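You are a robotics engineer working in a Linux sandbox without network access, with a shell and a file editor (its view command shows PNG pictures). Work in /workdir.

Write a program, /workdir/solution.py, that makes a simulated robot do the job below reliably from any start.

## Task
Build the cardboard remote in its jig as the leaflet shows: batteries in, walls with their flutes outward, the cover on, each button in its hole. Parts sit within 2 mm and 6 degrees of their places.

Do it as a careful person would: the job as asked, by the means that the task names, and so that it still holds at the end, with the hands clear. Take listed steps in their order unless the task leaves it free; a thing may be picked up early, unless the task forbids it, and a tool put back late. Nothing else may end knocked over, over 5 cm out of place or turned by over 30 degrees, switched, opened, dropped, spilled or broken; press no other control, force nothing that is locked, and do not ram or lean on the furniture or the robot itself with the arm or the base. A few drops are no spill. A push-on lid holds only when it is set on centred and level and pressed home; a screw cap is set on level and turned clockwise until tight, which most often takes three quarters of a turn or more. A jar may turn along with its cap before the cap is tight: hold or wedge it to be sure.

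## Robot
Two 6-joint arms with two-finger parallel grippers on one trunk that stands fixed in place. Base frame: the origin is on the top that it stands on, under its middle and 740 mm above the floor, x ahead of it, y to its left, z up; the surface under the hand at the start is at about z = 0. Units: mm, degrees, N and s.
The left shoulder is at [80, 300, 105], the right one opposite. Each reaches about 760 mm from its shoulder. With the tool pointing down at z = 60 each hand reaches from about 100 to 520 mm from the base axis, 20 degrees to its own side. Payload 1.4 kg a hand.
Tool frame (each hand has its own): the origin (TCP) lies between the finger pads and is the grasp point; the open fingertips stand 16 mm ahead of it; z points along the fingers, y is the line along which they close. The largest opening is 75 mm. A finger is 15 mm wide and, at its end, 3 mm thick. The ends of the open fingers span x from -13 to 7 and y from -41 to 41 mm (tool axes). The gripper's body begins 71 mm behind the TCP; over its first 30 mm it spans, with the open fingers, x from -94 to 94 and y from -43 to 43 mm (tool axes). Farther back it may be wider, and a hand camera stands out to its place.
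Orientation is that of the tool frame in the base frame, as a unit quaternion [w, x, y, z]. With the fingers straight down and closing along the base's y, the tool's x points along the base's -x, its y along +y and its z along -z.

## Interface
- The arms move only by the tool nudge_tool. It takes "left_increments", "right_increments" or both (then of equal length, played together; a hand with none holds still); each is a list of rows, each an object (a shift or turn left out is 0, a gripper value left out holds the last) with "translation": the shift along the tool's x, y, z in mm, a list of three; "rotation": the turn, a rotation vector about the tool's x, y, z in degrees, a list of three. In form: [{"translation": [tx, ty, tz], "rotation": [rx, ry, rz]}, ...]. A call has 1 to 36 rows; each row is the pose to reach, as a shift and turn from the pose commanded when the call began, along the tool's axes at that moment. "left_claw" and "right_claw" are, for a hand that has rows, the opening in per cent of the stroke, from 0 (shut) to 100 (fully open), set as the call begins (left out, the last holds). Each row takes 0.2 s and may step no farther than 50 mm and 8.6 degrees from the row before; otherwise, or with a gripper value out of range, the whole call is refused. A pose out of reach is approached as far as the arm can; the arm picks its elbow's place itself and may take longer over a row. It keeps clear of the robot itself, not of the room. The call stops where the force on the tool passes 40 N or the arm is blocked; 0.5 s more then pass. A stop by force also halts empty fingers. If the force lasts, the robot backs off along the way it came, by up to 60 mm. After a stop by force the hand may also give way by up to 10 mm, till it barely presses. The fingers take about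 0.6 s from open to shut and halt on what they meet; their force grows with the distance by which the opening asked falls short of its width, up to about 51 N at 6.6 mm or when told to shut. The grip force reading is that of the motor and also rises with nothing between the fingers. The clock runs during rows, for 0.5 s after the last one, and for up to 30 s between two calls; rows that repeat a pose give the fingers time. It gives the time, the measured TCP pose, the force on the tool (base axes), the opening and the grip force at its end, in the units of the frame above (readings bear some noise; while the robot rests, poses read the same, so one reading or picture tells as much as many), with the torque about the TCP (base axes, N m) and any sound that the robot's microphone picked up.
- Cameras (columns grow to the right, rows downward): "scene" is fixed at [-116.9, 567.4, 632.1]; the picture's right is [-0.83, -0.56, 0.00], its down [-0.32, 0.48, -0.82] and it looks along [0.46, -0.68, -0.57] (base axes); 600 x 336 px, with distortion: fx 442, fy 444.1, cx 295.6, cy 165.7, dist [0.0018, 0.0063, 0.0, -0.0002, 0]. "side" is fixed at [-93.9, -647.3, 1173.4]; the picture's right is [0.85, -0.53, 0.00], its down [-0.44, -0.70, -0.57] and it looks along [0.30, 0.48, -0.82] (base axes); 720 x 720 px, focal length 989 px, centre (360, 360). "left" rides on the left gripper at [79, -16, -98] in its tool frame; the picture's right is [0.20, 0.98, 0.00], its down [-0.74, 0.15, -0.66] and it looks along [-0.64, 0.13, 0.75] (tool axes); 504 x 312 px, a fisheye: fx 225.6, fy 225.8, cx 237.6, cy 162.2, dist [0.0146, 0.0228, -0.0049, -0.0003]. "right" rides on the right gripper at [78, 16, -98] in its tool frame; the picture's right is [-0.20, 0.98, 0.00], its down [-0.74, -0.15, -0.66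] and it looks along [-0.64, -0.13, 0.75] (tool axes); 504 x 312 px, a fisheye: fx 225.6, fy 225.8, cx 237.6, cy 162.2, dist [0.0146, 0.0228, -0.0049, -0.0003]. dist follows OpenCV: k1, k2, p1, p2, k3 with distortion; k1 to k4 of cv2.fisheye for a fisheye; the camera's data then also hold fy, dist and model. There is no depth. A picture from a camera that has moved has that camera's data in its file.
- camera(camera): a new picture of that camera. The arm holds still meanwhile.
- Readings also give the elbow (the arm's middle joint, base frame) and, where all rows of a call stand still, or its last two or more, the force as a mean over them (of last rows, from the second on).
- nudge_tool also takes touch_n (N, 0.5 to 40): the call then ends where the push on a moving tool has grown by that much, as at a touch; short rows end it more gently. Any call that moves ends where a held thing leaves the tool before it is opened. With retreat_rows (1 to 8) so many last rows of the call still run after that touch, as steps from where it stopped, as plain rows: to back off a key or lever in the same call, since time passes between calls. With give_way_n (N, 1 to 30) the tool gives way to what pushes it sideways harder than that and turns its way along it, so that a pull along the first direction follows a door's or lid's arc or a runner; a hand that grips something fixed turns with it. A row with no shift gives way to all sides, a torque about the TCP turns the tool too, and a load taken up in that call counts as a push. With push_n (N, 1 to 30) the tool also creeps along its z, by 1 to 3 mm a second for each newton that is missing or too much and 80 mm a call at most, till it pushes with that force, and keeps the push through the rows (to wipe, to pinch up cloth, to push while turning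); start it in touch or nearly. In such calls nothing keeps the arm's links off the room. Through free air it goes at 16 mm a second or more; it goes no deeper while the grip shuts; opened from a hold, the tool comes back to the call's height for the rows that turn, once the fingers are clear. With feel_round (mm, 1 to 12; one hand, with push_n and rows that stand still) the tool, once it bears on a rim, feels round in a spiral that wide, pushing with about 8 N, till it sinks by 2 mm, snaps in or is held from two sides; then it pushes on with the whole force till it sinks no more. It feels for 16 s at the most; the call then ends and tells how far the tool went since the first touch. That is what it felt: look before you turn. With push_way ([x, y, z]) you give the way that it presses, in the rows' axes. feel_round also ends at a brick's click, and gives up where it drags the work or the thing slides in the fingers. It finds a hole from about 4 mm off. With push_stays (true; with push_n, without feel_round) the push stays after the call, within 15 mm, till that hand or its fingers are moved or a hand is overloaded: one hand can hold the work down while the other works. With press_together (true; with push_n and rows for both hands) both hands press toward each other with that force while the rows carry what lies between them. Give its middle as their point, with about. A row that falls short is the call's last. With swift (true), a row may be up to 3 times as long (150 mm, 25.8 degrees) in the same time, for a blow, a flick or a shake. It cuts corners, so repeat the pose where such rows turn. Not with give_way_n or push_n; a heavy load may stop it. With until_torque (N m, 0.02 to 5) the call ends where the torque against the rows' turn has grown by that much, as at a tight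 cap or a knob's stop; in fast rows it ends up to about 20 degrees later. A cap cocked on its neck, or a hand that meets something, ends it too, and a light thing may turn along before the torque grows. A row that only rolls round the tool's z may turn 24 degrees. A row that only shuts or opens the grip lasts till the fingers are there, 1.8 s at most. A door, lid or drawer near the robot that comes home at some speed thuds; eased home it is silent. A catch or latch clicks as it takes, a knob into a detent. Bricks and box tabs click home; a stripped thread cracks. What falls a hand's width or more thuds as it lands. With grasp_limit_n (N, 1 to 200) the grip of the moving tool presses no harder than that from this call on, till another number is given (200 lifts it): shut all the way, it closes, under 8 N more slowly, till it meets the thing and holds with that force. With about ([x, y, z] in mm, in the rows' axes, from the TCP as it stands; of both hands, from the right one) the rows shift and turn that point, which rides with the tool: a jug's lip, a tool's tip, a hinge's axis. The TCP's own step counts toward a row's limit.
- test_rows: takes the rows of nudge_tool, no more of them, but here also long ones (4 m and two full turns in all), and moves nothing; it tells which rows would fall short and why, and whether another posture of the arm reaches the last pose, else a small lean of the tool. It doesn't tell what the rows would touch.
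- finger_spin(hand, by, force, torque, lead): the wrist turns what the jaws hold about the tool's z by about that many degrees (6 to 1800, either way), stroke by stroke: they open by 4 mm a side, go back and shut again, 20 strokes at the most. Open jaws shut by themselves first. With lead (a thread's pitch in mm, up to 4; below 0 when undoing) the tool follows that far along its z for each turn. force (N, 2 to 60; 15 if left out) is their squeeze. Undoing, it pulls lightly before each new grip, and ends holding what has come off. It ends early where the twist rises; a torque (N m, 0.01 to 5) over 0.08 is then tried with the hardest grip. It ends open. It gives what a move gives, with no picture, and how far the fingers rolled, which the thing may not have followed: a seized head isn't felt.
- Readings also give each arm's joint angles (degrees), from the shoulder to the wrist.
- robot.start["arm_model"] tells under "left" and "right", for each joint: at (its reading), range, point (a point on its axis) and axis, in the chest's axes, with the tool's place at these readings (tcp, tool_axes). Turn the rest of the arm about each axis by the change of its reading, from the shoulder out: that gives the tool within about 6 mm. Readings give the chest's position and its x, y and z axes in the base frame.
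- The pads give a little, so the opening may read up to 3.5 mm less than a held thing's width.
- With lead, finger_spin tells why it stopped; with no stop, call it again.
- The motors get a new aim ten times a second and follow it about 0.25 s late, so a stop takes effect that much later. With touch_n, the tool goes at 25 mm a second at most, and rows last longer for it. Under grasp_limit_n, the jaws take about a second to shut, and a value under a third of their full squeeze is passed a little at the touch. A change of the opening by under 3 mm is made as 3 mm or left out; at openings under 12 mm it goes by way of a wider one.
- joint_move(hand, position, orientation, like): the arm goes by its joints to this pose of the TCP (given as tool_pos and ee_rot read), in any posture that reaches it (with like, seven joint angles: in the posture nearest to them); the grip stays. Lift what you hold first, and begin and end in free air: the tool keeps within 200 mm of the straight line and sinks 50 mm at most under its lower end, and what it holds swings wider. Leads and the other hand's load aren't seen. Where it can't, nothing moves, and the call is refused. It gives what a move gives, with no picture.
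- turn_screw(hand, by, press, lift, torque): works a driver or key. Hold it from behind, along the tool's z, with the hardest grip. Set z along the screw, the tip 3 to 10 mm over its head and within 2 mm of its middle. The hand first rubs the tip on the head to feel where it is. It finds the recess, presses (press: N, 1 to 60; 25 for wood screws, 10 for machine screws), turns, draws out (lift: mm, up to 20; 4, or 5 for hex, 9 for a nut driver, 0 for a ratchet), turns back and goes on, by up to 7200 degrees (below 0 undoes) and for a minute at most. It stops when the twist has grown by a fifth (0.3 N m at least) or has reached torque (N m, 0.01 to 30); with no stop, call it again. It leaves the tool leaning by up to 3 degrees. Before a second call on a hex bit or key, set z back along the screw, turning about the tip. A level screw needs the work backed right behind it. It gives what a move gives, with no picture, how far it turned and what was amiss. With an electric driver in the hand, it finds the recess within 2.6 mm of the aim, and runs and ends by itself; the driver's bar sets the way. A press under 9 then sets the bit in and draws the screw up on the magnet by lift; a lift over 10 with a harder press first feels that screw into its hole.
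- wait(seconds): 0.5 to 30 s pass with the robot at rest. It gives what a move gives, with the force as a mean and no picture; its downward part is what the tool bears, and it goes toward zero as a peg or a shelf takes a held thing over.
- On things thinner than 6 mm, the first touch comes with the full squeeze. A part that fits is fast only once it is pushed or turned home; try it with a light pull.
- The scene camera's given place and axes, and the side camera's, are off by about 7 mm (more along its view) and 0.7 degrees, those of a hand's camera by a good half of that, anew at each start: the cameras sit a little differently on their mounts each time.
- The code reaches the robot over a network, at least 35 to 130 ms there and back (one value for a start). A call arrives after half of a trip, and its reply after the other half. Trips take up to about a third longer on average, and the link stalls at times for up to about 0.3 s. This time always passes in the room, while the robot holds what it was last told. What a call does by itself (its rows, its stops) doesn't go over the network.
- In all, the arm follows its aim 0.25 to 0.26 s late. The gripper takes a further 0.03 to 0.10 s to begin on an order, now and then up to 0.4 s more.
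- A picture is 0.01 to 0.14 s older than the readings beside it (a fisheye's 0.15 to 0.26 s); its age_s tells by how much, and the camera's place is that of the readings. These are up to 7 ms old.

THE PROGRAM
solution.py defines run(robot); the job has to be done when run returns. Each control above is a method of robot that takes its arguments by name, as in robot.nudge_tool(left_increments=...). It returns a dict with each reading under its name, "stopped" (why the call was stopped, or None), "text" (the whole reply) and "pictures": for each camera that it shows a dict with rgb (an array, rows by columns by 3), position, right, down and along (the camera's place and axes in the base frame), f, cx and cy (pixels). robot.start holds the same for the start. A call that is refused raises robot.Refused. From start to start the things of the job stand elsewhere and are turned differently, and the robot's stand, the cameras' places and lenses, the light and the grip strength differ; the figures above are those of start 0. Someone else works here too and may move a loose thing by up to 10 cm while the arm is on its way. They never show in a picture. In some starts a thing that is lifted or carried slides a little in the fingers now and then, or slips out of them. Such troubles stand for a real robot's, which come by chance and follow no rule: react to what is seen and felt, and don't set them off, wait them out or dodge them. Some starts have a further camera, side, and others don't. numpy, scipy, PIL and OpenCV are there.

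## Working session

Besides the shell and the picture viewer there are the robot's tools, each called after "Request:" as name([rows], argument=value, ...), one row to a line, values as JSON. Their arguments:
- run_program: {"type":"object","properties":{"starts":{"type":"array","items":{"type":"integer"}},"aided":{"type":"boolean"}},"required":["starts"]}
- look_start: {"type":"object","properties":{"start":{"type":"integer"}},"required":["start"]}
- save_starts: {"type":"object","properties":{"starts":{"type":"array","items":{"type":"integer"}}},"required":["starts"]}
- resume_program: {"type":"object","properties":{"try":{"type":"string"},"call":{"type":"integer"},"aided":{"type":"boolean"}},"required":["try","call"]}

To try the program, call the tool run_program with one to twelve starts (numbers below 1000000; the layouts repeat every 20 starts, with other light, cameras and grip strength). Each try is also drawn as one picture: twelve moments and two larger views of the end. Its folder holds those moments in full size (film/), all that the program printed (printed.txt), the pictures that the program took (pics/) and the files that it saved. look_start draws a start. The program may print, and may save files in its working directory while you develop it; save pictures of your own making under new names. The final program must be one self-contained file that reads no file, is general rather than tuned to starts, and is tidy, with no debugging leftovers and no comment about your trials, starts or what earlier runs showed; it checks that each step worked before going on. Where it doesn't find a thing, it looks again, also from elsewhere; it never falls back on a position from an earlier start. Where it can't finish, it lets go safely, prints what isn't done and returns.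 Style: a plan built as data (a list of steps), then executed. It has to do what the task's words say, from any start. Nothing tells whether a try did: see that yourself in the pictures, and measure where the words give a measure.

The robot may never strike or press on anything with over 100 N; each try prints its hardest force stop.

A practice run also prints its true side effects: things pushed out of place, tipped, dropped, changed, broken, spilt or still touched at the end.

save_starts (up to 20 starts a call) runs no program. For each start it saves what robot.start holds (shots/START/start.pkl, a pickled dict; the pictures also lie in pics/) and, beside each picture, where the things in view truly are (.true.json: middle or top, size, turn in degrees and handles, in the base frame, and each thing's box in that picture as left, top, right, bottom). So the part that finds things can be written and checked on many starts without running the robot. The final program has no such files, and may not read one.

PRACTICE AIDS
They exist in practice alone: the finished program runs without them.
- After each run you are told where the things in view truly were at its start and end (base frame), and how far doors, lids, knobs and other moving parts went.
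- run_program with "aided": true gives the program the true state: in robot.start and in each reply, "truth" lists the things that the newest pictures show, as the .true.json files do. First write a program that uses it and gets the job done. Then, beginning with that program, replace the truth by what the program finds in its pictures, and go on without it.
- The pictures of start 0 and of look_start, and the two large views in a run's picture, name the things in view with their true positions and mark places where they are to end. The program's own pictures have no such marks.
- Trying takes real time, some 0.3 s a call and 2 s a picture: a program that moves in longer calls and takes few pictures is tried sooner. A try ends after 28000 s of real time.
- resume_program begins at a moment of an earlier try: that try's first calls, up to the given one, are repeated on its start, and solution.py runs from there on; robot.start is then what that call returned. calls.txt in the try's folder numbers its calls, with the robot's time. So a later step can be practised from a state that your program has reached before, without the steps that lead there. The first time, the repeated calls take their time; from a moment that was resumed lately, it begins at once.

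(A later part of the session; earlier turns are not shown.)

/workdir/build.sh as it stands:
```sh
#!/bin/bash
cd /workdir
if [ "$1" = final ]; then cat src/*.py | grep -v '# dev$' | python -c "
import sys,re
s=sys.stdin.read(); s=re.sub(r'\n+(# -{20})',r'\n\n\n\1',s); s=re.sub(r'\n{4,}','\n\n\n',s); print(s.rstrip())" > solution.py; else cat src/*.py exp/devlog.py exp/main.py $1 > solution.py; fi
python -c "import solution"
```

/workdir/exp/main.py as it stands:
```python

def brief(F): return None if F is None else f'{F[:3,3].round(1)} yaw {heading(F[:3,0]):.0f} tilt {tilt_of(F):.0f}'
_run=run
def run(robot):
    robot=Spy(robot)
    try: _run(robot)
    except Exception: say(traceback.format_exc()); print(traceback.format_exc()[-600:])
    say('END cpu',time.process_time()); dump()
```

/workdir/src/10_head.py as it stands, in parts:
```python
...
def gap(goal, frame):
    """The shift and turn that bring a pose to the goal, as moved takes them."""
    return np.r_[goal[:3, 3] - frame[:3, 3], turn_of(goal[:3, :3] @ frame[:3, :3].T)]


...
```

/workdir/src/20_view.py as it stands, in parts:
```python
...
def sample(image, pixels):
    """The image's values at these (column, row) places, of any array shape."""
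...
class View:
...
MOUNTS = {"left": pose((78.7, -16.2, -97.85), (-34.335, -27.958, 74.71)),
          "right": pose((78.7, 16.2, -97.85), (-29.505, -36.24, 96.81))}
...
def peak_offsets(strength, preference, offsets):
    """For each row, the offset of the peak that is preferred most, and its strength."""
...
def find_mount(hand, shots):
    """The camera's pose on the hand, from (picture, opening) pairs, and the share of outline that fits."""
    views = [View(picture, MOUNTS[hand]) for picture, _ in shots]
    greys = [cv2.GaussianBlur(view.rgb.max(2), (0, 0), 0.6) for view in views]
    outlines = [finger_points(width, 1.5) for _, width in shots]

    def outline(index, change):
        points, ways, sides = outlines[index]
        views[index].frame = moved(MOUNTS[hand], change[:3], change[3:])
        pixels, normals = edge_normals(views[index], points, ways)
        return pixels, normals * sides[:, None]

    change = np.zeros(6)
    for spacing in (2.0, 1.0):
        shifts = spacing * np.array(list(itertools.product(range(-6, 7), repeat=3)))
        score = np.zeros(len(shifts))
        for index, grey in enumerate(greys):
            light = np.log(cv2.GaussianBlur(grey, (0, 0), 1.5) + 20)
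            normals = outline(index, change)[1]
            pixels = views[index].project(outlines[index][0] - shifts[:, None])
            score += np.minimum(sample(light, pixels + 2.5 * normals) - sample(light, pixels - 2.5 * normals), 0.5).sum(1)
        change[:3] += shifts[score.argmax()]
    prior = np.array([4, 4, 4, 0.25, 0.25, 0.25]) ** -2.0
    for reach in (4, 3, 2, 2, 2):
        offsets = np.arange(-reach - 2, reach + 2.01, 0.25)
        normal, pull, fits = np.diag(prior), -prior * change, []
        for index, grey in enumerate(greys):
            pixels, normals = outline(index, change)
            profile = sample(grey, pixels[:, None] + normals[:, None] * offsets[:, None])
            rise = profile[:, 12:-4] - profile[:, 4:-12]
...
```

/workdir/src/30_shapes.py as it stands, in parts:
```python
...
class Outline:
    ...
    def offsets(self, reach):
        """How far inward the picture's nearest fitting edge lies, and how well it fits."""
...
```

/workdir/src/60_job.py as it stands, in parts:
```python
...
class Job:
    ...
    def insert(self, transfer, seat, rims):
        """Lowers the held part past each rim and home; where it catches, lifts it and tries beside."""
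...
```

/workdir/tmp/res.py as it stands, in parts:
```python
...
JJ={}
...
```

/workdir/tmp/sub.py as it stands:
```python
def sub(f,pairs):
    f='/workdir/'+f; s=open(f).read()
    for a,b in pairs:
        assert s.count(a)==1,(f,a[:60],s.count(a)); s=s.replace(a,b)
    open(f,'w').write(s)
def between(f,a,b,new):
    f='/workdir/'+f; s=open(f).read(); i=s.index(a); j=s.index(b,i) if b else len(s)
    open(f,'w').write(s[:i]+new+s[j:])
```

View /workdir/tmp/a.png

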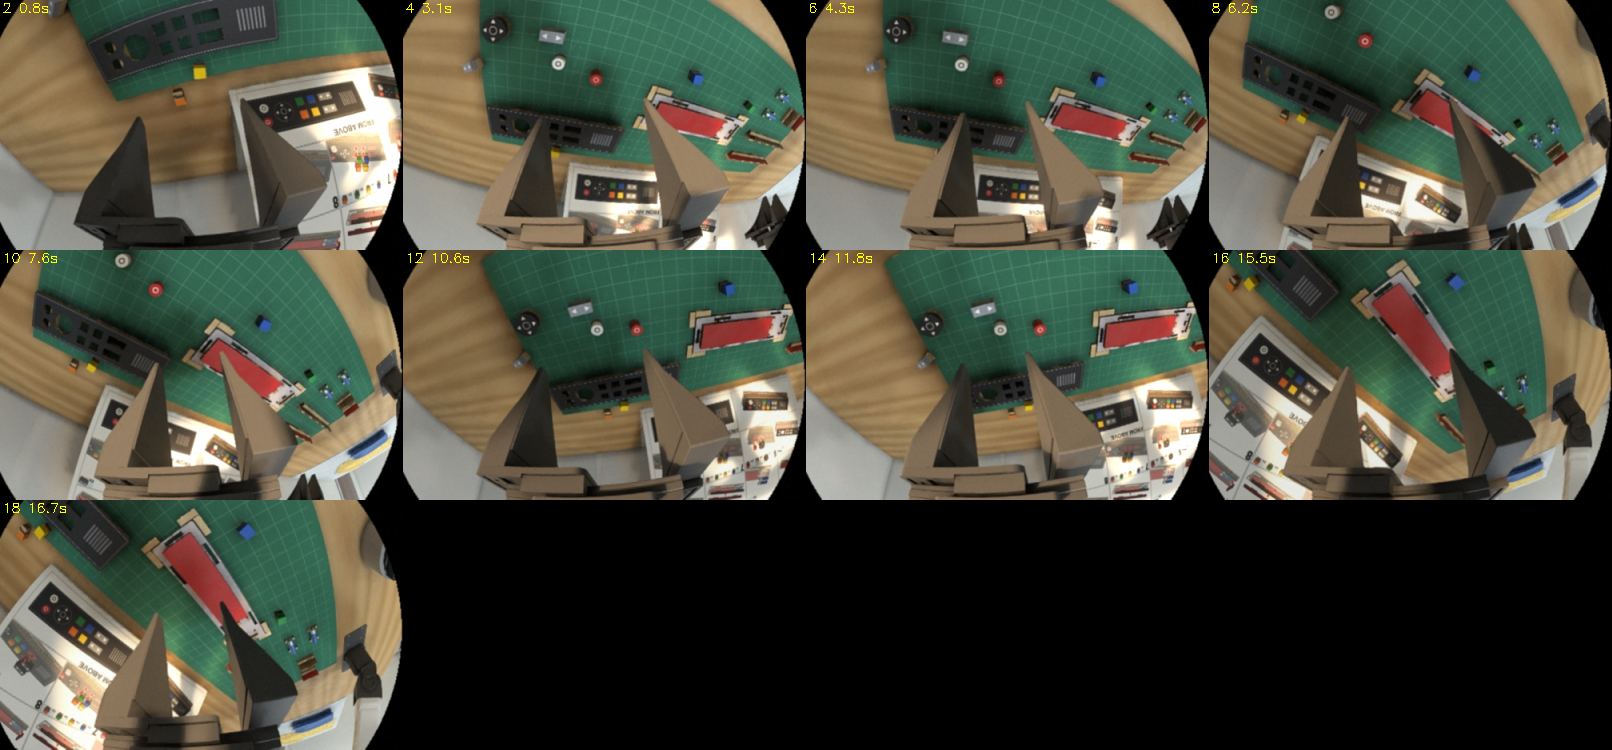

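```bash
cd /workdir; python - <<'E'
import sys; sys.path.insert(0,'tmp')
from sub import *
sub('src/20_view.py',[('''    greys = [cv2.GaussianBlur(view.rgb.max(2), (0, 0), 0.6) for view in views]
''','''    images = [cv2.GaussianBlur(view.rgb, (0, 0), 0.6) for view in views]
'''),
('''        for index, grey in enumerate(greys):
            light = np.log(cv2.GaussianBlur(grey, (0, 0), 1.5) + 20)
''','''        for index, image in enumerate(images):
            light = np.log(cv2.GaussianBlur(image, (0, 0), 1.5) + 20)
'''),
('''            score += np.minimum(sample(light, pixels + 2.5 * normals) - sample(light, pixels - 2.5 * normals), 0.5).sum(1)
''','''            step = sample(light, pixels + 2.5 * normals) - sample(light, pixels - 2.5 * normals)
            score += np.minimum(np.abs(step).max(2), 0.5).sum(1)
'''),
('''        for index, grey in enumerate(greys):
            pixels, normals = outline(index, change)
            profile = sample(grey, pixels[:, None] + normals[:, None] * offsets[:, None])
            rise = profile[:, 12:-4] - profile[:, 4:-12]
            error, strength = peak_offsets(rise, rise / (profile[:, :-16] + 15), offsets[8:-8])
''','''        for index, image in enumerate(images):
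            pixels, normals = outline(index, change)
            profile = sample(image, pixels[:, None] + normals[:, None] * offsets[:, None])
            step = np.abs(profile[:, 12:-4] - profile[:, 4:-12]).max(2)
            error, strength = peak_offsets(step, step / (profile[:, :-16].max(2) + 15), offsets[8:-8])
''')])
E
./build.sh; cat > tmp/t61.py <<'E'
import sys; sys.path.insert(0,'/workdir')
import glob,json,cv2,numpy as np,solution as N,final_v3 as O
D=[];S=[]
for R in sorted(glob.glob('/workdir/runs/01[689]*')+glob.glob('/workdir/runs/02[046]*')):
    C=[int(l.split()[0]) for l in open(R+'/calls.txt') if 'camera' in l]
    P=sorted(p for p in glob.glob(R+'/pics/*.png') if '/000_' not in p)
    for h in('right','left'):
        Q=[p for p in P if h in p.split('/')[-1]][:3]
        if len(Q)<3: continue
        shots=[(dict(json.load(open(p[:-4]+'.json')),rgb=cv2.imread(p)[...,::-1]),w) for p,w in zip(Q,(75,75,45))]
        (a,sa),(b,sb)=O.find_mount(h,shots),N.find_mount(h,shots); d=N.gap(b,a)
        if np.abs(d[:3]).max()>0.6 or sb<0.7: print(R[-3:],h,N.gap(b,N.MOUNTS[h]),d,round(sa,2),round(sb,2))
        else: D.append(d); S.append((sa,sb))
print(len(D),np.mean(D,0),np.std(D,0),np.mean(S,0),np.min(S,0))
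E
python tmp/t61.py
```

```text
254 right [-2.83  0.62  6.21  0.02 -0.    0.4 ] [ -6.8    0.67 -10.07   0.34  -0.52   0.  ] 0.31 0.84
74 [-0.02 -0.   -0.01  0.    0.01 -0.  ] [0.03 0.04 0.04 0.01 0.03 0.02] [0.88 0.9 ] [0.76 0.8 ]
```

Request:
save_starts(starts=[500,501,502,503,504,505,506,507,508,509,510,511,512,513,514,515,516,517,518,519])

```text
shots/500: start.pkl, pics/000_scene.true.json, pics/000_right.true.json, pics/000_left.true.json, pics/000_side.true.json
shots/501: start.pkl, pics/000_scene.true.json, pics/000_right.true.json, pics/000_left.true.json, pics/000_side.true.json
shots/502: start.pkl, pics/000_scene.true.json, pics/000_right.true.json, pics/000_left.true.json, pics/000_side.true.json
shots/503: start.pkl, pics/000_scene.true.json, pics/000_right.true.json, pics/000_left.true.json, pics/000_side.true.json
shots/504: start.pkl, pics/000_scene.true.json, pics/000_right.true.json, pics/000_left.true.json, pics/000_side.true.json
shots/505: start.pkl, pics/000_scene.true.json, pics/000_right.true.json, pics/000_left.true.json, pics/000_side.true.json
shots/506: start.pkl, pics/000_scene.true.json, pics/000_right.true.json, pics/000_left.true.json, pics/000_side.true.json
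shots/507: start.pkl, pics/000_scene.true.json, pics/000_right.true.json, pics/000_left.true.json, pics/000_side.true.json
shots/508: start.pkl, pics/000_scene.true.json, pics/000_right.true.json, pics/000_left.true.json, pics/000_side.true.json
shots/509: start.pkl, pics/000_scene.true.json, pics/000_right.true.json, pics/000_left.true.json, pics/000_side.true.json
shots/510: start.pkl, pics/000_scene.true.json, pics/000_right.true.json, pics/000_left.true.json, pics/000_side.true.json
shots/511: start.pkl, pics/000_scene.true.json, pics/000_right.true.json, pics/000_left.true.json, pics/000_side.true.json
shots/512: start.pkl, pics/000_scene.true.json, pics/000_right.true.json, pics/000_left.true.json, pics/000_side.true.json
shots/513: start.pkl, pics/000_scene.true.json, pics/000_right.true.json, pics/000_left.true.json, pics/000_side.true.json
shots/514: start.pkl, pics/000_scene.true.json, pics/000_right.true.json, pics/000_left.true.json, pics/000_side.true.json
shots/515: start.pkl, pics/000_scene.true.json, pics/000_right.true.json, pics/000_left.true.json, pics/000_side.true.json
shots/516: start.pkl, pics/000_scene.true.json, pics/000_right.true.json, pics/000_left.true.json, pics/000_side.true.json
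shots/517: start.pkl, pics/000_scene.true.json, pics/000_right.true.json, pics/000_left.true.json, pics/000_side.true.json
shots/518: start.pkl, pics/000_scene.true.json, pics/000_right.true.json, pics/000_left.true.json, pics/000_side.true.json
shots/519: start.pkl, pics/000_scene.true.json, pics/000_right.true.json, pics/000_left.true.json, pics/000_side.true.json
```

```bash
cd /workdir; cat > tmp/light.py <<'E'
import sys,cv2,numpy as np
ims=[]
for k in sys.argv[1:]:
    im=cv2.resize(cv2.imread(f'/workdir/shots/{k}/pics/000_scene.png')[20:300,60:480],(195,130),interpolation=cv2.INTER_AREA); cv2.putText(im,k,(2,12),0,0.45,(0,0,255),1); ims.append(im)
while len(ims)%8: ims.append(ims[0]*0)
cv2.imwrite('/workdir/tmp/a.png',np.vstack([np.hstack(ims[i:i+8]) for i in range(0,len(ims),8)]))
E
python tmp/light.py $(seq 500 519) $(seq 0 19)
```

```text
(no output)
```

View /workdir/tmp/a.png

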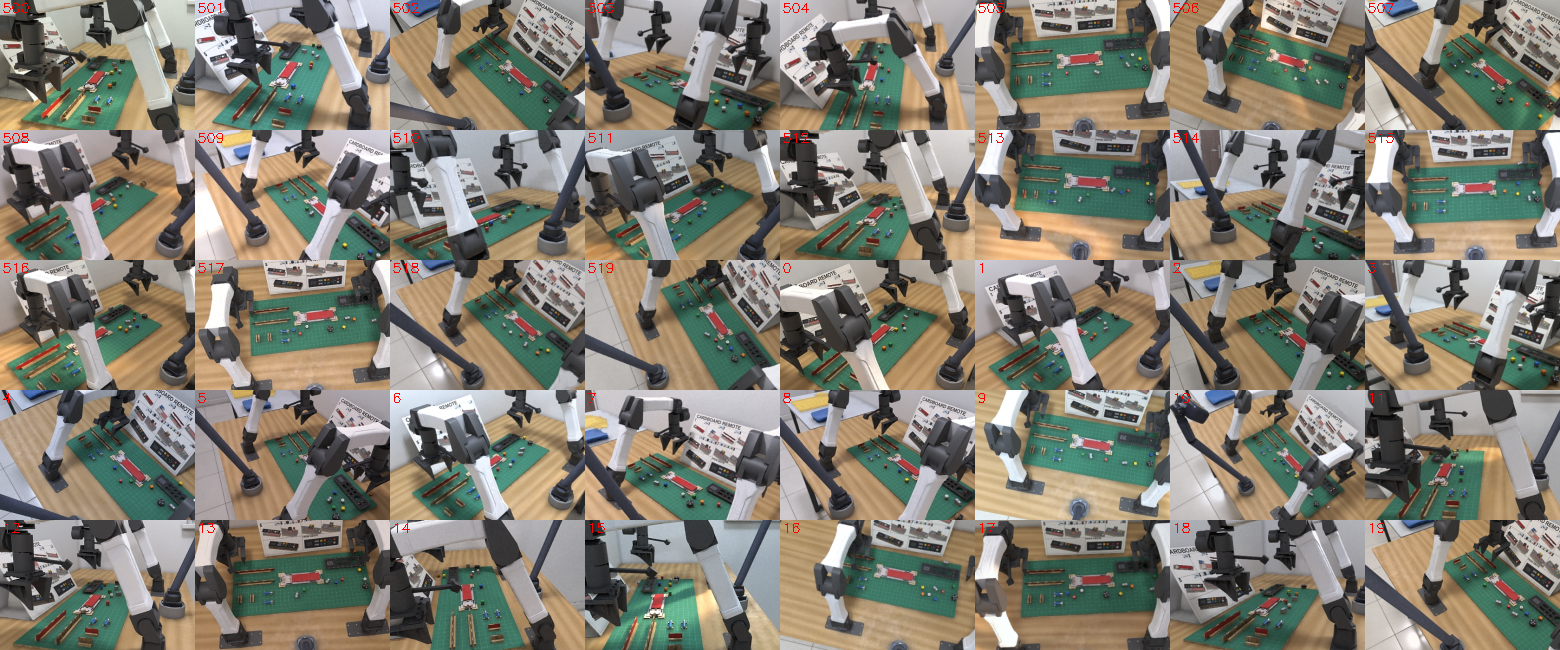

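Request:
save_starts(starts=[520,521,522,523,524,525,526,527,528,529,530,531,532,533,534,535,536,537,538,539])

```text
shots/520: start.pkl, pics/000_scene.true.json, pics/000_right.true.json, pics/000_left.true.json, pics/000_side.true.json
shots/521: start.pkl, pics/000_scene.true.json, pics/000_right.true.json, pics/000_left.true.json, pics/000_side.true.json
shots/522: start.pkl, pics/000_scene.true.json, pics/000_right.true.json, pics/000_left.true.json, pics/000_side.true.json
shots/523: start.pkl, pics/000_scene.true.json, pics/000_right.true.json, pics/000_left.true.json, pics/000_side.true.json
shots/524: start.pkl, pics/000_scene.true.json, pics/000_right.true.json, pics/000_left.true.json, pics/000_side.true.json
shots/525: start.pkl, pics/000_scene.true.json, pics/000_right.true.json, pics/000_left.true.json, pics/000_side.true.json
shots/526: start.pkl, pics/000_scene.true.json, pics/000_right.true.json, pics/000_left.true.json, pics/000_side.true.json
shots/527: start.pkl, pics/000_scene.true.json, pics/000_right.true.json, pics/000_left.true.json, pics/000_side.true.json
shots/528: start.pkl, pics/000_scene.true.json, pics/000_right.true.json, pics/000_left.true.json, pics/000_side.true.json
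shots/529: start.pkl, pics/000_scene.true.json, pics/000_right.true.json, pics/000_left.true.json, pics/000_side.true.json
shots/530: start.pkl, pics/000_scene.true.json, pics/000_right.true.json, pics/000_left.true.json, pics/000_side.true.json
shots/531: start.pkl, pics/000_scene.true.json, pics/000_right.true.json, pics/000_left.true.json, pics/000_side.true.json
shots/532: start.pkl, pics/000_scene.true.json, pics/000_right.true.json, pics/000_left.true.json, pics/000_side.true.json
shots/533: start.pkl, pics/000_scene.true.json, pics/000_right.true.json, pics/000_left.true.json, pics/000_side.true.json
shots/534: start.pkl, pics/000_scene.true.json, pics/000_right.true.json, pics/000_left.true.json, pics/000_side.true.json
shots/535: start.pkl, pics/000_scene.true.json, pics/000_right.true.json, pics/000_left.true.json, pics/000_side.true.json
shots/536: start.pkl, pics/000_scene.true.json, pics/000_right.true.json, pics/000_left.true.json, pics/000_side.true.json
shots/537: start.pkl, pics/000_scene.true.json, pics/000_right.true.json, pics/000_left.true.json, pics/000_side.true.json
shots/538: start.pkl, pics/000_scene.true.json, pics/000_right.true.json, pics/000_left.true.json, pics/000_side.true.json
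shots/539: start.pkl, pics/000_scene.true.json, pics/000_right.true.json, pics/000_left.true.json, pics/000_side.true.json
```

Request:
save_starts(starts=[540,541,542,543,544,545,546,547,548,549,550,551,552,553,554,555,556,557,558,559])

```text
shots/540: start.pkl, pics/000_scene.true.json, pics/000_right.true.json, pics/000_left.true.json, pics/000_side.true.json
shots/541: start.pkl, pics/000_scene.true.json, pics/000_right.true.json, pics/000_left.true.json, pics/000_side.true.json
shots/542: start.pkl, pics/000_scene.true.json, pics/000_right.true.json, pics/000_left.true.json, pics/000_side.true.json
shots/543: start.pkl, pics/000_scene.true.json, pics/000_right.true.json, pics/000_left.true.json, pics/000_side.true.json
shots/544: start.pkl, pics/000_scene.true.json, pics/000_right.true.json, pics/000_left.true.json, pics/000_side.true.json
shots/545: start.pkl, pics/000_scene.true.json, pics/000_right.true.json, pics/000_left.true.json, pics/000_side.true.json
shots/546: start.pkl, pics/000_scene.true.json, pics/000_right.true.json, pics/000_left.true.json, pics/000_side.true.json
shots/547: start.pkl, pics/000_scene.true.json, pics/000_right.true.json, pics/000_left.true.json, pics/000_side.true.json
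shots/548: start.pkl, pics/000_scene.true.json, pics/000_right.true.json, pics/000_left.true.json, pics/000_side.true.json
shots/549: start.pkl, pics/000_scene.true.json, pics/000_right.true.json, pics/000_left.true.json, pics/000_side.true.json
shots/550: start.pkl, pics/000_scene.true.json, pics/000_right.true.json, pics/000_left.true.json, pics/000_side.true.json
shots/551: start.pkl, pics/000_scene.true.json, pics/000_right.true.json, pics/000_left.true.json, pics/000_side.true.json
shots/552: start.pkl, pics/000_scene.true.json, pics/000_right.true.json, pics/000_left.true.json, pics/000_side.true.json
shots/553: start.pkl, pics/000_scene.true.json, pics/000_right.true.json, pics/000_left.true.json, pics/000_side.true.json
shots/554: start.pkl, pics/000_scene.true.json, pics/000_right.true.json, pics/000_left.true.json, pics/000_side.true.json
shots/555: start.pkl, pics/000_scene.true.json, pics/000_right.true.json, pics/000_left.true.json, pics/000_side.true.json
shots/556: start.pkl, pics/000_scene.true.json, pics/000_right.true.json, pics/000_left.true.json, pics/000_side.true.json
shots/557: start.pkl, pics/000_scene.true.json, pics/000_right.true.json, pics/000_left.true.json, pics/000_side.true.json
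shots/558: start.pkl, pics/000_scene.true.json, pics/000_right.true.json, pics/000_left.true.json, pics/000_side.true.json
shots/559: start.pkl, pics/000_scene.true.json, pics/000_right.true.json, pics/000_left.true.json, pics/000_side.true.json
```

```bash
cd /workdir; cat > tmp/sun.py <<'E'
import sys,glob,json,cv2,numpy as np
from res import JJ
out=[]
for d in glob.glob('/workdir/shots/*'):
    k=int(d.split('/')[-1]); c=json.load(open(d+'/pics/000_scene.json')); im=cv2.medianBlur(cv2.imread(d+'/pics/000_scene.png'),5)[...,::-1].astype(float)
    K=np.array([(x,y,8) for x in range(-160,121,8) for y in range(-340,341,8)],float); P=K+JJ[k%20]-c['position']; z=P@c['along']
    u,v=(P@c['right']/z*c['f']+c['cx']).astype(int),(P@c['down']/z*c['f']+c['cy']).astype(int); ok=(u>=0)&(u<im.shape[1])&(v>=0)&(v<im.shape[0])
    rgb,K=im[v[ok],u[ok]],K[ok]; g=(rgb[:,1]>1.15*rgb[:,0])&(rgb[:,1]>1.08*rgb[:,2]); rgb,K=rgb[g],K[g]
    t=np.percentile(rgb[:,0],94); hi=rgb[:,0]>=t; lo=rgb[:,0]<np.percentile(rgb[:,0],40)
    a,b=np.median(rgb[hi],0),np.median(rgb[lo],0); out.append((round(float(np.log(a[0]/a[2]*b[2]/b[0])),2),k,a,b,np.median(K[hi],0)[:2]))
for o in sorted(out,key=lambda o:-o[0])[:16]: print(*o)
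E
cd tmp; python sun.py
```

```text
0.36 547 [ 81. 124.  90.] [40. 76. 64.] [-40. 260.]
0.35 6 [ 91.  125.5 100. ] [55. 98. 86.] [-68.  24.]
0.35 503 [76. 96. 77.] [50. 85. 72.] [  8. 228.]
0.32 514 [ 83. 107.  90.] [49. 84. 73.] [ 64. 216.]
0.28 510 [ 79. 111.  93.] [54. 96. 84.] [-12.   4.]
0.27 557 [67. 92. 74.] [50. 88. 72.] [  0. 148.]
0.26 555 [ 79. 116.  96.] [ 55. 102.  87.] [  0. 100.]
0.25 3 [ 87.  118.   93.5] [57. 94. 79.] [  0. 220.]
0.25 548 [ 89. 120.  89.] [59. 99. 76.] [-64.  80.]
0.24 7 [ 84. 120.  97.] [ 59. 101.  87.] [ 32. 264.]
0.24 10 [ 76. 108.  90.] [54. 96. 81.] [  0. 176.]
0.23 537 [64. 99. 83.] [47. 89. 77.] [ -8. 172.]
0.23 543 [ 95. 134. 103.] [ 72. 125.  98.] [-24. 172.]
0.23 513 [ 81. 137. 109.] [48. 92. 81.] [-136.  252.]
0.23 19 [ 74.  105.   84.5] [52. 92. 75.] [-48. 236.]
0.23 553 [ 85. 125. 110.] [ 63. 115. 103.] [-80. 108.]
```

```bash
cd /workdir && python tmp/light.py $(seq 520 559)
```

```text
(no output)
```

View /workdir/tmp/a.png

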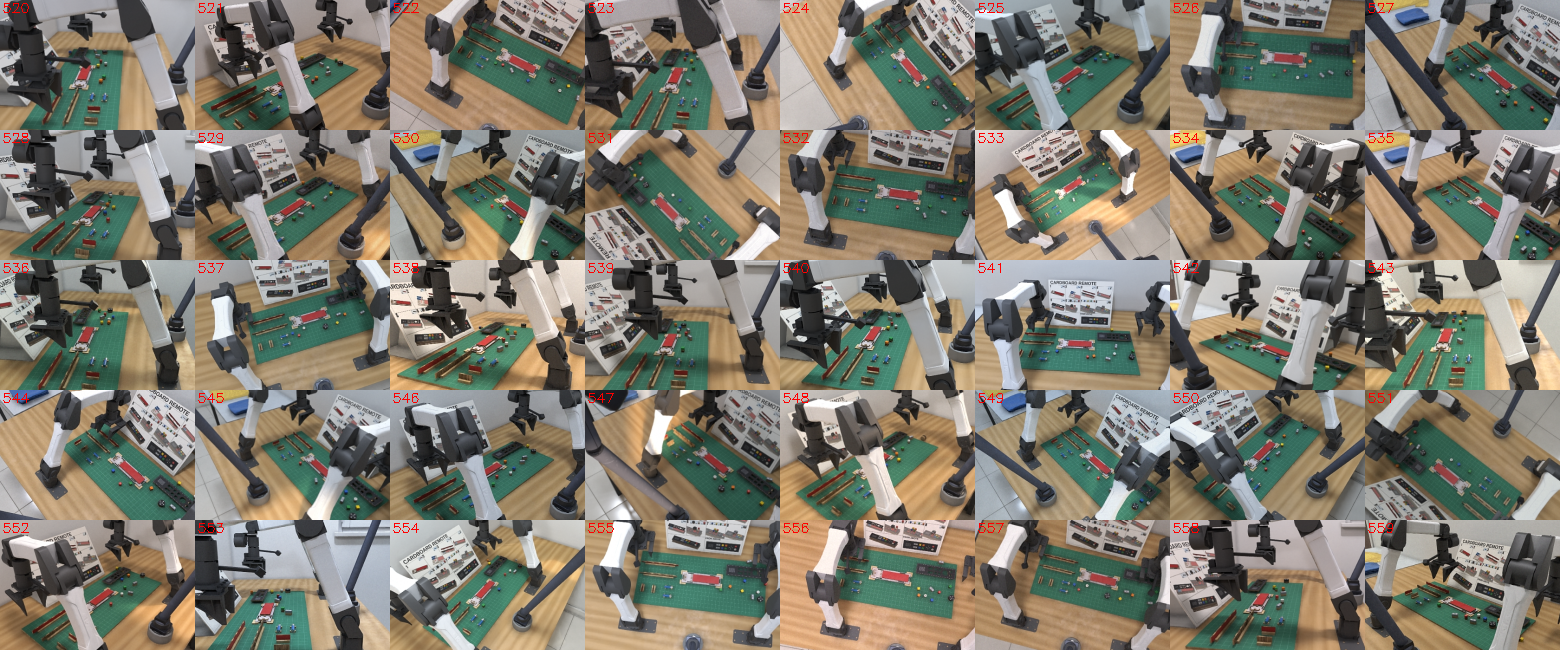

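```bash
cd /workdir && ./build.sh
```

```text
(no output)
```

Request:
run_program(starts=[254,516,506,15,547,533,530,556], aided=true)

```text
start 254: the program ran to its end; ended at 1104 s after 589 calls; force stops 0; side effects: none; picture: runs/030_start254/film.png
truly, at the start (base frame, mm): long wall middle [349.0, 180.0, 21.0], turned 90.0 degrees; long wall middle [284.0, 180.0, 21.0], turned -90.0 degrees; short wall middle [204.0, 195.0, 21.0], turned 0.0 degrees; short wall middle [204.0, 255.0, 21.0], turned -180.0 degrees; battery middle [224.0, 115.0, 16.0], turned -135.0 degrees; battery middle [176.0, 115.0, 16.0], turned -135.0 degrees; keypad cover middle [354.0, -290.0, 20.0], turned -90.0 degrees; round button middle [255.0, -248.0, 18.0], turned -16.0 degrees; round button middle [244.0, -295.0, 18.0], turned -15.0 degrees; arrow button middle [214.0, -375.0, 18.0], turned -90.0 degrees; square button middle [438.0, -317.0, 7.0], turned 90.0 degrees; square button middle [226.0, 26.0, 18.0], turned -13.0 degrees; square button middle [403.0, -282.0, 18.0], turned 80.0 degrees; square button middle [217.0, -119.0, 18.0], turned 104.0 degrees; bar button middle [214.0, -307.0, 18.0], turned -90.0 degrees; bar button middle [267.0, -414.0, 15.0], turned 117.0 degrees
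truly, at the end (base frame, mm): long wall middle [314.0, -55.0, 20.0], turned 90.0 degrees; long wall middle [265.0, -54.0, 20.0], turned -90.0 degrees; short wall middle [289.0, -155.0, 20.0], turned 0.0 degrees; battery middle [279.0, 14.0, 20.0], turned -180.0 degrees; battery middle [300.0, 14.0, 20.0], turned -109.0 degrees; keypad cover middle [289.0, -55.0, 30.0], turned -90.0 degrees; round button middle [301.0, -135.0, 31.0], turned -22.0 degrees; round button middle [279.0, -135.0, 31.0], turned -20.0 degrees; arrow button middle [289.0, -106.0, 31.0], turned -90.0 degrees; square button middle [300.0, -74.0, 31.0], turned 90.0 degrees; square button middle [278.0, -75.0, 31.0], turned 0.0 degrees; square button middle [300.0, -53.0, 31.0], turned 90.0 degrees; square button middle [278.0, -54.0, 31.0], turned 90.0 degrees; bar button middle [278.0, -26.0, 31.0], turned -90.0 degrees; bar button middle [300.0, -25.0, 31.0], turned -90.0 degrees; remote back middle [289.0, -55.0, 15.0], turned -90.0 degrees
The short wall by the pad: the left arm was stopped: out of reach; looking again.
The cover does not sit well; putting it right.
The cover does not sit well; putting it right.
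The remote is built.

start 516: the program ran to its end; ended at 986 s after 465 calls; force stops 0; side effects: none; picture: runs/030_start516/film.png
truly, at the start (base frame, mm): long wall middle [449.0, 330.0, 21.0], turned 90.0 degrees; long wall middle [384.0, 330.0, 21.0], turned -90.0 degrees; short wall middle [304.0, 345.0, 21.0], turned 0.0 degrees; short wall middle [304.0, 405.0, 21.0], turned 180.0 degrees; battery middle [324.0, 265.0, 16.0], turned -139.0 degrees; battery middle [276.0, 265.0, 16.0], turned -140.0 degrees; keypad cover middle [454.0, -140.0, 20.0], turned -90.0 degrees; round button middle [343.0, -172.0, 18.0], turned 161.0 degrees; round button middle [312.0, -102.0, 18.0], turned 143.0 degrees; arrow button middle [324.0, -238.0, 18.0], turned -118.0 degrees; square button middle [308.0, -68.0, 18.0], turned 150.0 degrees; square button middle [384.0, -225.0, 18.0], turned -21.0 degrees; square button middle [343.0, -62.0, 18.0], turned -76.0 degrees; square button middle [295.0, -139.0, 18.0], turned 92.0 degrees; bar button middle [511.0, -162.0, 18.0], turned -92.0 degrees; bar button middle [352.0, -130.0, 18.0], turned -128.0 degrees
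truly, at the end (base frame, mm): long wall middle [414.0, 96.0, 20.0], turned 90.0 degrees; long wall middle [365.0, 96.0, 20.0], turned -90.0 degrees; short wall middle [389.0, -5.0, 20.0], turned 0.0 degrees; short wall middle [389.0, 196.0, 20.0], turned -180.0 degrees; battery middle [379.0, 164.0, 20.0], turned 180.0 degrees; battery middle [399.0, 164.0, 20.0], turned 0.0 degrees; keypad cover middle [389.0, 94.0, 30.0], turned -90.0 degrees; round button middle [400.0, 14.0, 31.0], turned 100.0 degrees; round button middle [379.0, 14.0, 31.0], turned 45.0 degrees; arrow button middle [390.0, 43.0, 31.0], turned -180.0 degrees; square button middle [400.0, 74.0, 31.0], turned 90.0 degrees; square button middle [378.0, 74.0, 31.0], turned 0.0 degrees; square button middle [400.0, 95.0, 31.0], turned 0.0 degrees; square button middle [378.0, 95.0, 31.0], turned -180.0 degrees; bar button middle [400.0, 123.0, 31.0], turned -90.0 degrees; bar button middle [378.0, 123.0, 31.0], turned -90.0 degrees
The remote is built.

start 506: the program ran to its end; ended at 971 s after 435 calls; force stops 0; side effects: none; picture: runs/030_start506/film.png
truly, at the start (base frame, mm): long wall middle [449.0, 280.0, 21.0], turned 90.0 degrees; long wall middle [384.0, 280.0, 21.0], turned -90.0 degrees; short wall middle [304.0, 295.0, 21.0], turned 0.0 degrees; short wall middle [304.0, 355.0, 21.0], turned 180.0 degrees; battery middle [324.0, 215.0, 16.0], turned -134.0 degrees; battery middle [276.0, 215.0, 16.0], turned -134.0 degrees; keypad cover middle [454.0, -190.0, 20.0], turned -90.0 degrees; round button middle [325.0, 34.0, 18.0], turned 58.0 degrees; round button middle [296.0, -31.0, 18.0], turned -30.0 degrees; arrow button middle [340.0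, -278.0, 18.0], turned -84.0 degrees; square button middle [382.0, -87.0, 18.0], turned 115.0 degrees; square button middle [298.0, 85.0, 18.0], turned 45.0 degrees; square button middle [399.0, -304.0, 18.0], turned 6.0 degrees; square button middle [309.0, -71.0, 18.0], turned 22.0 degrees; bar button middle [335.0, -191.0, 18.0], turned 64.0 degrees; bar button middle [318.0, -148.0, 18.0], turned -132.0 degrees
truly, at the end (base frame, mm): long wall middle [414.0, 45.0, 20.0], turned 90.0 degrees; long wall middle [364.0, 45.0, 20.0], turned -90.0 degrees; short wall middle [389.0, -56.0, 20.0], turned 0.0 degrees; short wall middle [389.0, 146.0, 20.0], turned 180.0 degrees; battery middle [379.0, 113.0, 20.0], turned -108.0 degrees; battery middle [398.0, 116.0, 20.0], turned 180.0 degrees; keypad cover middle [389.0, 45.0, 30.0], turned -90.0 degrees; round button middle [401.0, -35.0, 31.0], turned 60.0 degrees; round button middle [379.0, -35.0, 31.0], turned 0.0 degrees; arrow button middle [390.0, -6.0, 31.0], turned -90.0 degrees; square button middle [400.0, 25.0, 31.0], turned 90.0 degrees; square button middle [378.0, 25.0, 31.0], turned 0.0 degrees; square button middle [400.0, 46.0, 31.0], turned 0.0 degrees; square button middle [378.0, 46.0, 31.0], turned 0.0 degrees; bar button middle [400.0, 74.0, 31.0], turned 90.0 degrees; bar button middle [378.0, 74.0, 31.0], turned -90.0 degrees
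The remote is built.

start 15: the program ran to its end; ended at 974 s after 486 calls; force stops 0; side effects: none; picture: runs/030_start15/film.png
truly, at the start (base frame, mm): long wall middle [399.0, 230.0, 21.0], turned 90.0 degrees; long wall middle [334.0, 230.0, 21.0], turned -90.0 degrees; short wall middle [254.0, 245.0, 21.0], turned 0.0 degrees; short wall middle [254.0, 305.0, 21.0], turned -180.0 degrees; battery middle [274.0, 165.0, 16.0], turned -141.0 degrees; battery middle [226.0, 165.0, 16.0], turned -141.0 degrees; keypad cover middle [404.0, -240.0, 20.0], turned -90.0 degrees; round button middle [348.0, -349.0, 18.0], turned 36.0 degrees; round button middle [299.0, -310.0, 18.0], turned -4.0 degrees; arrow button middle [264.0, -325.0, 18.0], turned -90.0 degrees; square button middle [313.0, -162.0, 18.0], turned -25.0 degrees; square button middle [290.0, -114.0, 18.0], turned -173.0 degrees; square button middle [296.0, -227.0, 18.0], turned 33.0 degrees; square button middle [352.0, -237.0, 18.0], turned 67.0 degrees; bar button middle [270.0, -283.0, 18.0], turned 4.0 degrees; bar button middle [465.0, -255.0, 18.0], turned 112.0 degrees
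truly, at the end (base frame, mm): long wall middle [364.0, -5.0, 20.0], turned 90.0 degrees; long wall middle [314.0, -5.0, 20.0], turned -90.0 degrees; short wall middle [339.0, -106.0, 20.0], turned 0.0 degrees; short wall middle [340.0, 96.0, 20.0], turned 180.0 degrees; battery middle [329.0, 64.0, 20.0], turned 180.0 degrees; battery middle [349.0, 64.0, 20.0], turned -104.0 degrees; keypad cover middle [339.0, -4.0, 30.0], turned -90.0 degrees; round button middle [351.0, -85.0, 31.0], turned 45.0 degrees; round button middle [329.0, -85.0, 31.0], turned 0.0 degrees; arrow button middle [339.0, -56.0, 31.0], turned -90.0 degrees; square button middle [350.0, -24.0, 31.0], turned 0.0 degrees; square button middle [328.0, -25.0, 31.0], turned -180.0 degrees; square button middle [350.0, -3.0, 31.0], turned 0.0 degrees; square button middle [328.0, -4.0, 31.0], turned 90.0 degrees; bar button middle [328.0, 24.0, 31.0], turned 90.0 degrees; bar button middle [350.0, 25.0, 31.0], turned 90.0 degrees
The cover does not sit well; putting it right.
The cover does not sit well; putting it right.
The remote is built.

start 547: the program ran to its end; ended at 1055 s after 489 calls; force stops 0; side effects: none; picture: runs/030_start547/film.png
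truly, at the start (base frame, mm): long wall middle [399.0, 380.0, 21.0], turned 90.0 degrees; long wall middle [334.0, 380.0, 21.0], turned -90.0 degrees; short wall middle [254.0, 395.0, 21.0], turned 0.0 degrees; short wall middle [254.0, 455.0, 21.0], turned 180.0 degrees; battery middle [274.0, 315.0, 16.0], turned -134.0 degrees; battery middle [226.0, 315.0, 16.0], turned -134.0 degrees; keypad cover middle [404.0, -90.0, 20.0], turned -90.0 degrees; round button middle [328.0, -101.0, 18.0], turned -32.0 degrees; round button middle [270.0, 58.0, 18.0], turned -31.0 degrees; arrow button middle [248.0, -7.0, 18.0], turned 58.0 degrees; square button middle [291.0, -39.0, 18.0], turned 40.0 degrees; square button middle [297.0, 14.0, 18.0], turned 82.0 degrees; square button middle [324.0, -177.0, 18.0], turned -90.0 degrees; square button middle [267.0, 177.0, 18.0], turned -168.0 degrees; bar button middle [456.0, -122.0, 18.0], turned -64.0 degrees; bar button middle [246.0, 220.0, 18.0], turned 104.0 degrees
truly, at the end (base frame, mm): long wall middle [364.0, 144.0, 20.0], turned 90.0 degrees; long wall middle [314.0, 145.0, 20.0], turned -90.0 degrees; short wall middle [340.0, 44.0, 20.0], turned 0.0 degrees; short wall middle [339.0, 245.0, 20.0], turned -180.0 degrees; battery middle [328.0, 213.0, 20.0], turned -180.0 degrees; battery middle [348.0, 213.0, 20.0], turned -97.0 degrees; keypad cover middle [339.0, 145.0, 30.0], turned -90.0 degrees; round button middle [350.0, 65.0, 31.0], turned -112.0 degrees; round button middle [328.0, 65.0, 31.0], turned -22.0 degrees; arrow button middle [339.0, 94.0, 31.0], turned 90.0 degrees; square button middle [350.0, 125.0, 31.0], turned 90.0 degrees; square button middle [328.0, 125.0, 31.0], turned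 90.0 degrees; square button middle [349.0, 146.0, 31.0], turned -90.0 degrees; square button middle [328.0, 146.0, 31.0], turned -180.0 degrees; bar button middle [349.0, 174.0, 31.0], turned -90.0 degrees; bar button middle [327.0, 174.0, 31.0], turned 90.0 degrees
The cover does not sit well; putting it right.
The remote is built.

start 533: the program ran to its end; ended at 982 s after 500 calls; force stops 0; side effects: none; picture: runs/030_start533/film.png
truly, at the start (base frame, mm): long wall middle [399.0, 230.0, 21.0], turned 90.0 degrees; long wall middle [334.0, 230.0, 21.0], turned -90.0 degrees; short wall middle [254.0, 245.0, 21.0], turned 0.0 degrees; short wall middle [254.0, 305.0, 21.0], turned -180.0 degrees; battery middle [274.0, 165.0, 16.0], turned -136.0 degrees; battery middle [226.0, 165.0, 16.0], turned -136.0 degrees; keypad cover middle [404.0, -240.0, 20.0], turned -90.0 degrees; round button middle [309.0, -214.0, 18.0], turned -21.0 degrees; round button middle [299.0, -327.0, 18.0], turned -83.0 degrees; arrow button middle [264.0, -325.0, 18.0], turned -90.0 degrees; square button middle [463.0, -303.0, 18.0], turned -73.0 degrees; square button middle [272.0, -15.0, 18.0], turned -94.0 degrees; square button middle [352.0, -309.0, 18.0], turned -70.0 degrees; square button middle [297.0, -180.0, 18.0], turned 170.0 degrees; bar button middle [307.0, -138.0, 18.0], turned -43.0 degrees; bar button middle [246.0, 23.0, 18.0], turned 164.0 degrees
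truly, at the end (base frame, mm): long wall middle [364.0, -5.0, 20.0], turned 90.0 degrees; long wall middle [315.0, -5.0, 20.0], turned -90.0 degrees; short wall middle [339.0, -106.0, 20.0], turned 0.0 degrees; short wall middle [339.0, 96.0, 20.0], turned -180.0 degrees; battery middle [349.0, 65.0, 20.0], turned 0.0 degrees; keypad cover middle [339.0, -5.0, 30.0], turned -90.0 degrees; round button middle [350.0, -85.0, 31.0], turned -23.0 degrees; round button middle [328.0, -85.0, 31.0], turned -90.0 degrees; arrow button middle [339.0, -56.0, 31.0], turned -90.0 degrees; square button middle [350.0, -25.0, 31.0], turned -90.0 degrees; square button middle [328.0, -25.0, 31.0], turned -90.0 degrees; square button middle [350.0, -4.0, 31.0], turned -90.0 degrees; square button middle [328.0, -4.0, 31.0], turned 180.0 degrees; bar button middle [351.0, 24.0, 31.0], turned -90.0 degrees; bar button middle [329.0, 24.0, 31.0], turned 90.0 degrees; remote back middle [339.0, -5.0, 15.0], turned -90.0 degrees
The cover: the right arm was stopped: stopped in row 22 (right hand): the held thing left the tool; the commanded pose is now the measured one; looking again.
The cover does not sit well; putting it right.
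The cover does not sit well; putting it right.
The remote is built.

start 530: the program ran to its end; ended at 938 s after 469 calls; force stops 0; side effects: none; picture: runs/030_start530/film.png
truly, at the start (base frame, mm): long wall middle [399.0, 230.0, 21.0], turned 90.0 degrees; long wall middle [334.0, 230.0, 21.0], turned -90.0 degrees; short wall middle [254.0, 245.0, 21.0], turned 0.0 degrees; short wall middle [254.0, 305.0, 21.0], turned -180.0 degrees; battery middle [274.0, 165.0, 16.0], turned -131.0 degrees; battery middle [226.0, 165.0, 16.0], turned -131.0 degrees; keypad cover middle [404.0, -240.0, 20.0], turned -90.0 degrees; round button middle [253.0, 64.0, 18.0], turned -130.0 degrees; round button middle [312.0, -372.0, 7.0], turned 1.0 degrees; arrow button middle [264.0, -325.0, 18.0], turned -90.0 degrees; square button middle [316.0, -181.0, 18.0], turned -103.0 degrees; square button middle [288.0, 36.0, 18.0], turned 103.0 degrees; square button middle [285.0, -118.0, 18.0], turned -63.0 degrees; square button middle [285.0, 8.0, 18.0], turned 179.0 degrees; bar button middle [266.0, -55.0, 18.0], turned -97.0 degrees; bar button middle [278.0, -262.0, 18.0], turned -69.0 degrees
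truly, at the end (base frame, mm): long wall middle [364.0, -5.0, 20.0], turned 90.0 degrees; long wall middle [314.0, -5.0, 20.0], turned -90.0 degrees; short wall middle [339.0, -106.0, 20.0], turned 0.0 degrees; short wall middle [339.0, 96.0, 20.0], turned -180.0 degrees; battery middle [329.0, 63.0, 20.0], turned -104.0 degrees; battery middle [348.0, 64.0, 20.0], turned 180.0 degrees; keypad cover middle [339.0, -5.0, 30.0], turned -90.0 degrees; round button middle [350.0, -85.0, 31.0], turned -135.0 degrees; round button middle [328.0, -85.0, 31.0], turned 90.0 degrees; arrow button middle [339.0, -56.0, 31.0], turned -90.0 degrees; square button middle [350.0, -25.0, 31.0], turned -90.0 degrees; square button middle [328.0, -25.0, 31.0], turned 90.0 degrees; square button middle [350.0, -4.0, 31.0], turned -90.0 degrees; square button middle [328.0, -4.0, 31.0], turned -180.0 degrees; bar button middle [328.0, 24.0, 31.0], turned -90.0 degrees; bar button middle [350.0, 24.0, 31.0], turned -90.0 degrees
The blue button: it is no longer where it was; looking again.
The remote is built.

start 556: the program ran to its end; ended at 1024 s after 483 calls; force stops 0; side effects: none; picture: runs/030_start556/film.png
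truly, at the start (base frame, mm): long wall middle [449.0, 330.0, 21.0], turned 90.0 degrees; long wall middle [384.0, 330.0, 21.0], turned -90.0 degrees; short wall middle [304.0, 345.0, 21.0], turned 0.0 degrees; short wall middle [304.0, 405.0, 21.0], turned 180.0 degrees; battery middle [324.0, 265.0, 16.0], turned -139.0 degrees; battery middle [276.0, 265.0, 16.0], turned -140.0 degrees; keypad cover middle [454.0, -140.0, 20.0], turned -90.0 degrees; round button middle [343.0, -172.0, 18.0], turned 161.0 degrees; round button middle [312.0, -102.0, 18.0], turned 143.0 degrees; arrow button middle [324.0, -238.0, 18.0], turned -118.0 degrees; square button middle [308.0, -68.0, 18.0], turned 150.0 degrees; square button middle [384.0, -225.0, 18.0], turned -21.0 degrees; square button middle [343.0, -62.0, 18.0], turned -76.0 degrees; square button middle [295.0, -139.0, 18.0], turned 92.0 degrees; bar button middle [511.0, -162.0, 18.0], turned -92.0 degrees; bar button middle [352.0, -130.0, 18.0], turned -128.0 degrees
truly, at the end (base frame, mm): long wall middle [414.0, 96.0, 20.0], turned 90.0 degrees; long wall middle [364.0, 95.0, 20.0], turned -90.0 degrees; short wall middle [389.0, -5.0, 20.0], turned 0.0 degrees; short wall middle [389.0, 196.0, 20.0], turned -180.0 degrees; battery middle [379.0, 164.0, 20.0], turned -111.0 degrees; battery middle [399.0, 164.0, 20.0], turned 91.0 degrees; keypad cover middle [389.0, 95.0, 30.0], turned -90.0 degrees; round button middle [401.0, 15.0, 31.0], turned 99.0 degrees; round button middle [379.0, 15.0, 31.0], turned 45.0 degrees; arrow button middle [390.0, 44.0, 31.0], turned -180.0 degrees; square button middle [401.0, 75.0, 31.0], turned 90.0 degrees; square button middle [379.0, 75.0, 31.0], turned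 0.0 degrees; square button middle [400.0, 96.0, 31.0], turned 0.0 degrees; square button middle [378.0, 96.0, 31.0], turned -180.0 degrees; bar button middle [400.0, 124.0, 31.0], turned -90.0 degrees; bar button middle [378.0, 124.0, 31.0], turned -90.0 degrees
The cover does not sit well; putting it right.
The remote is built.
```

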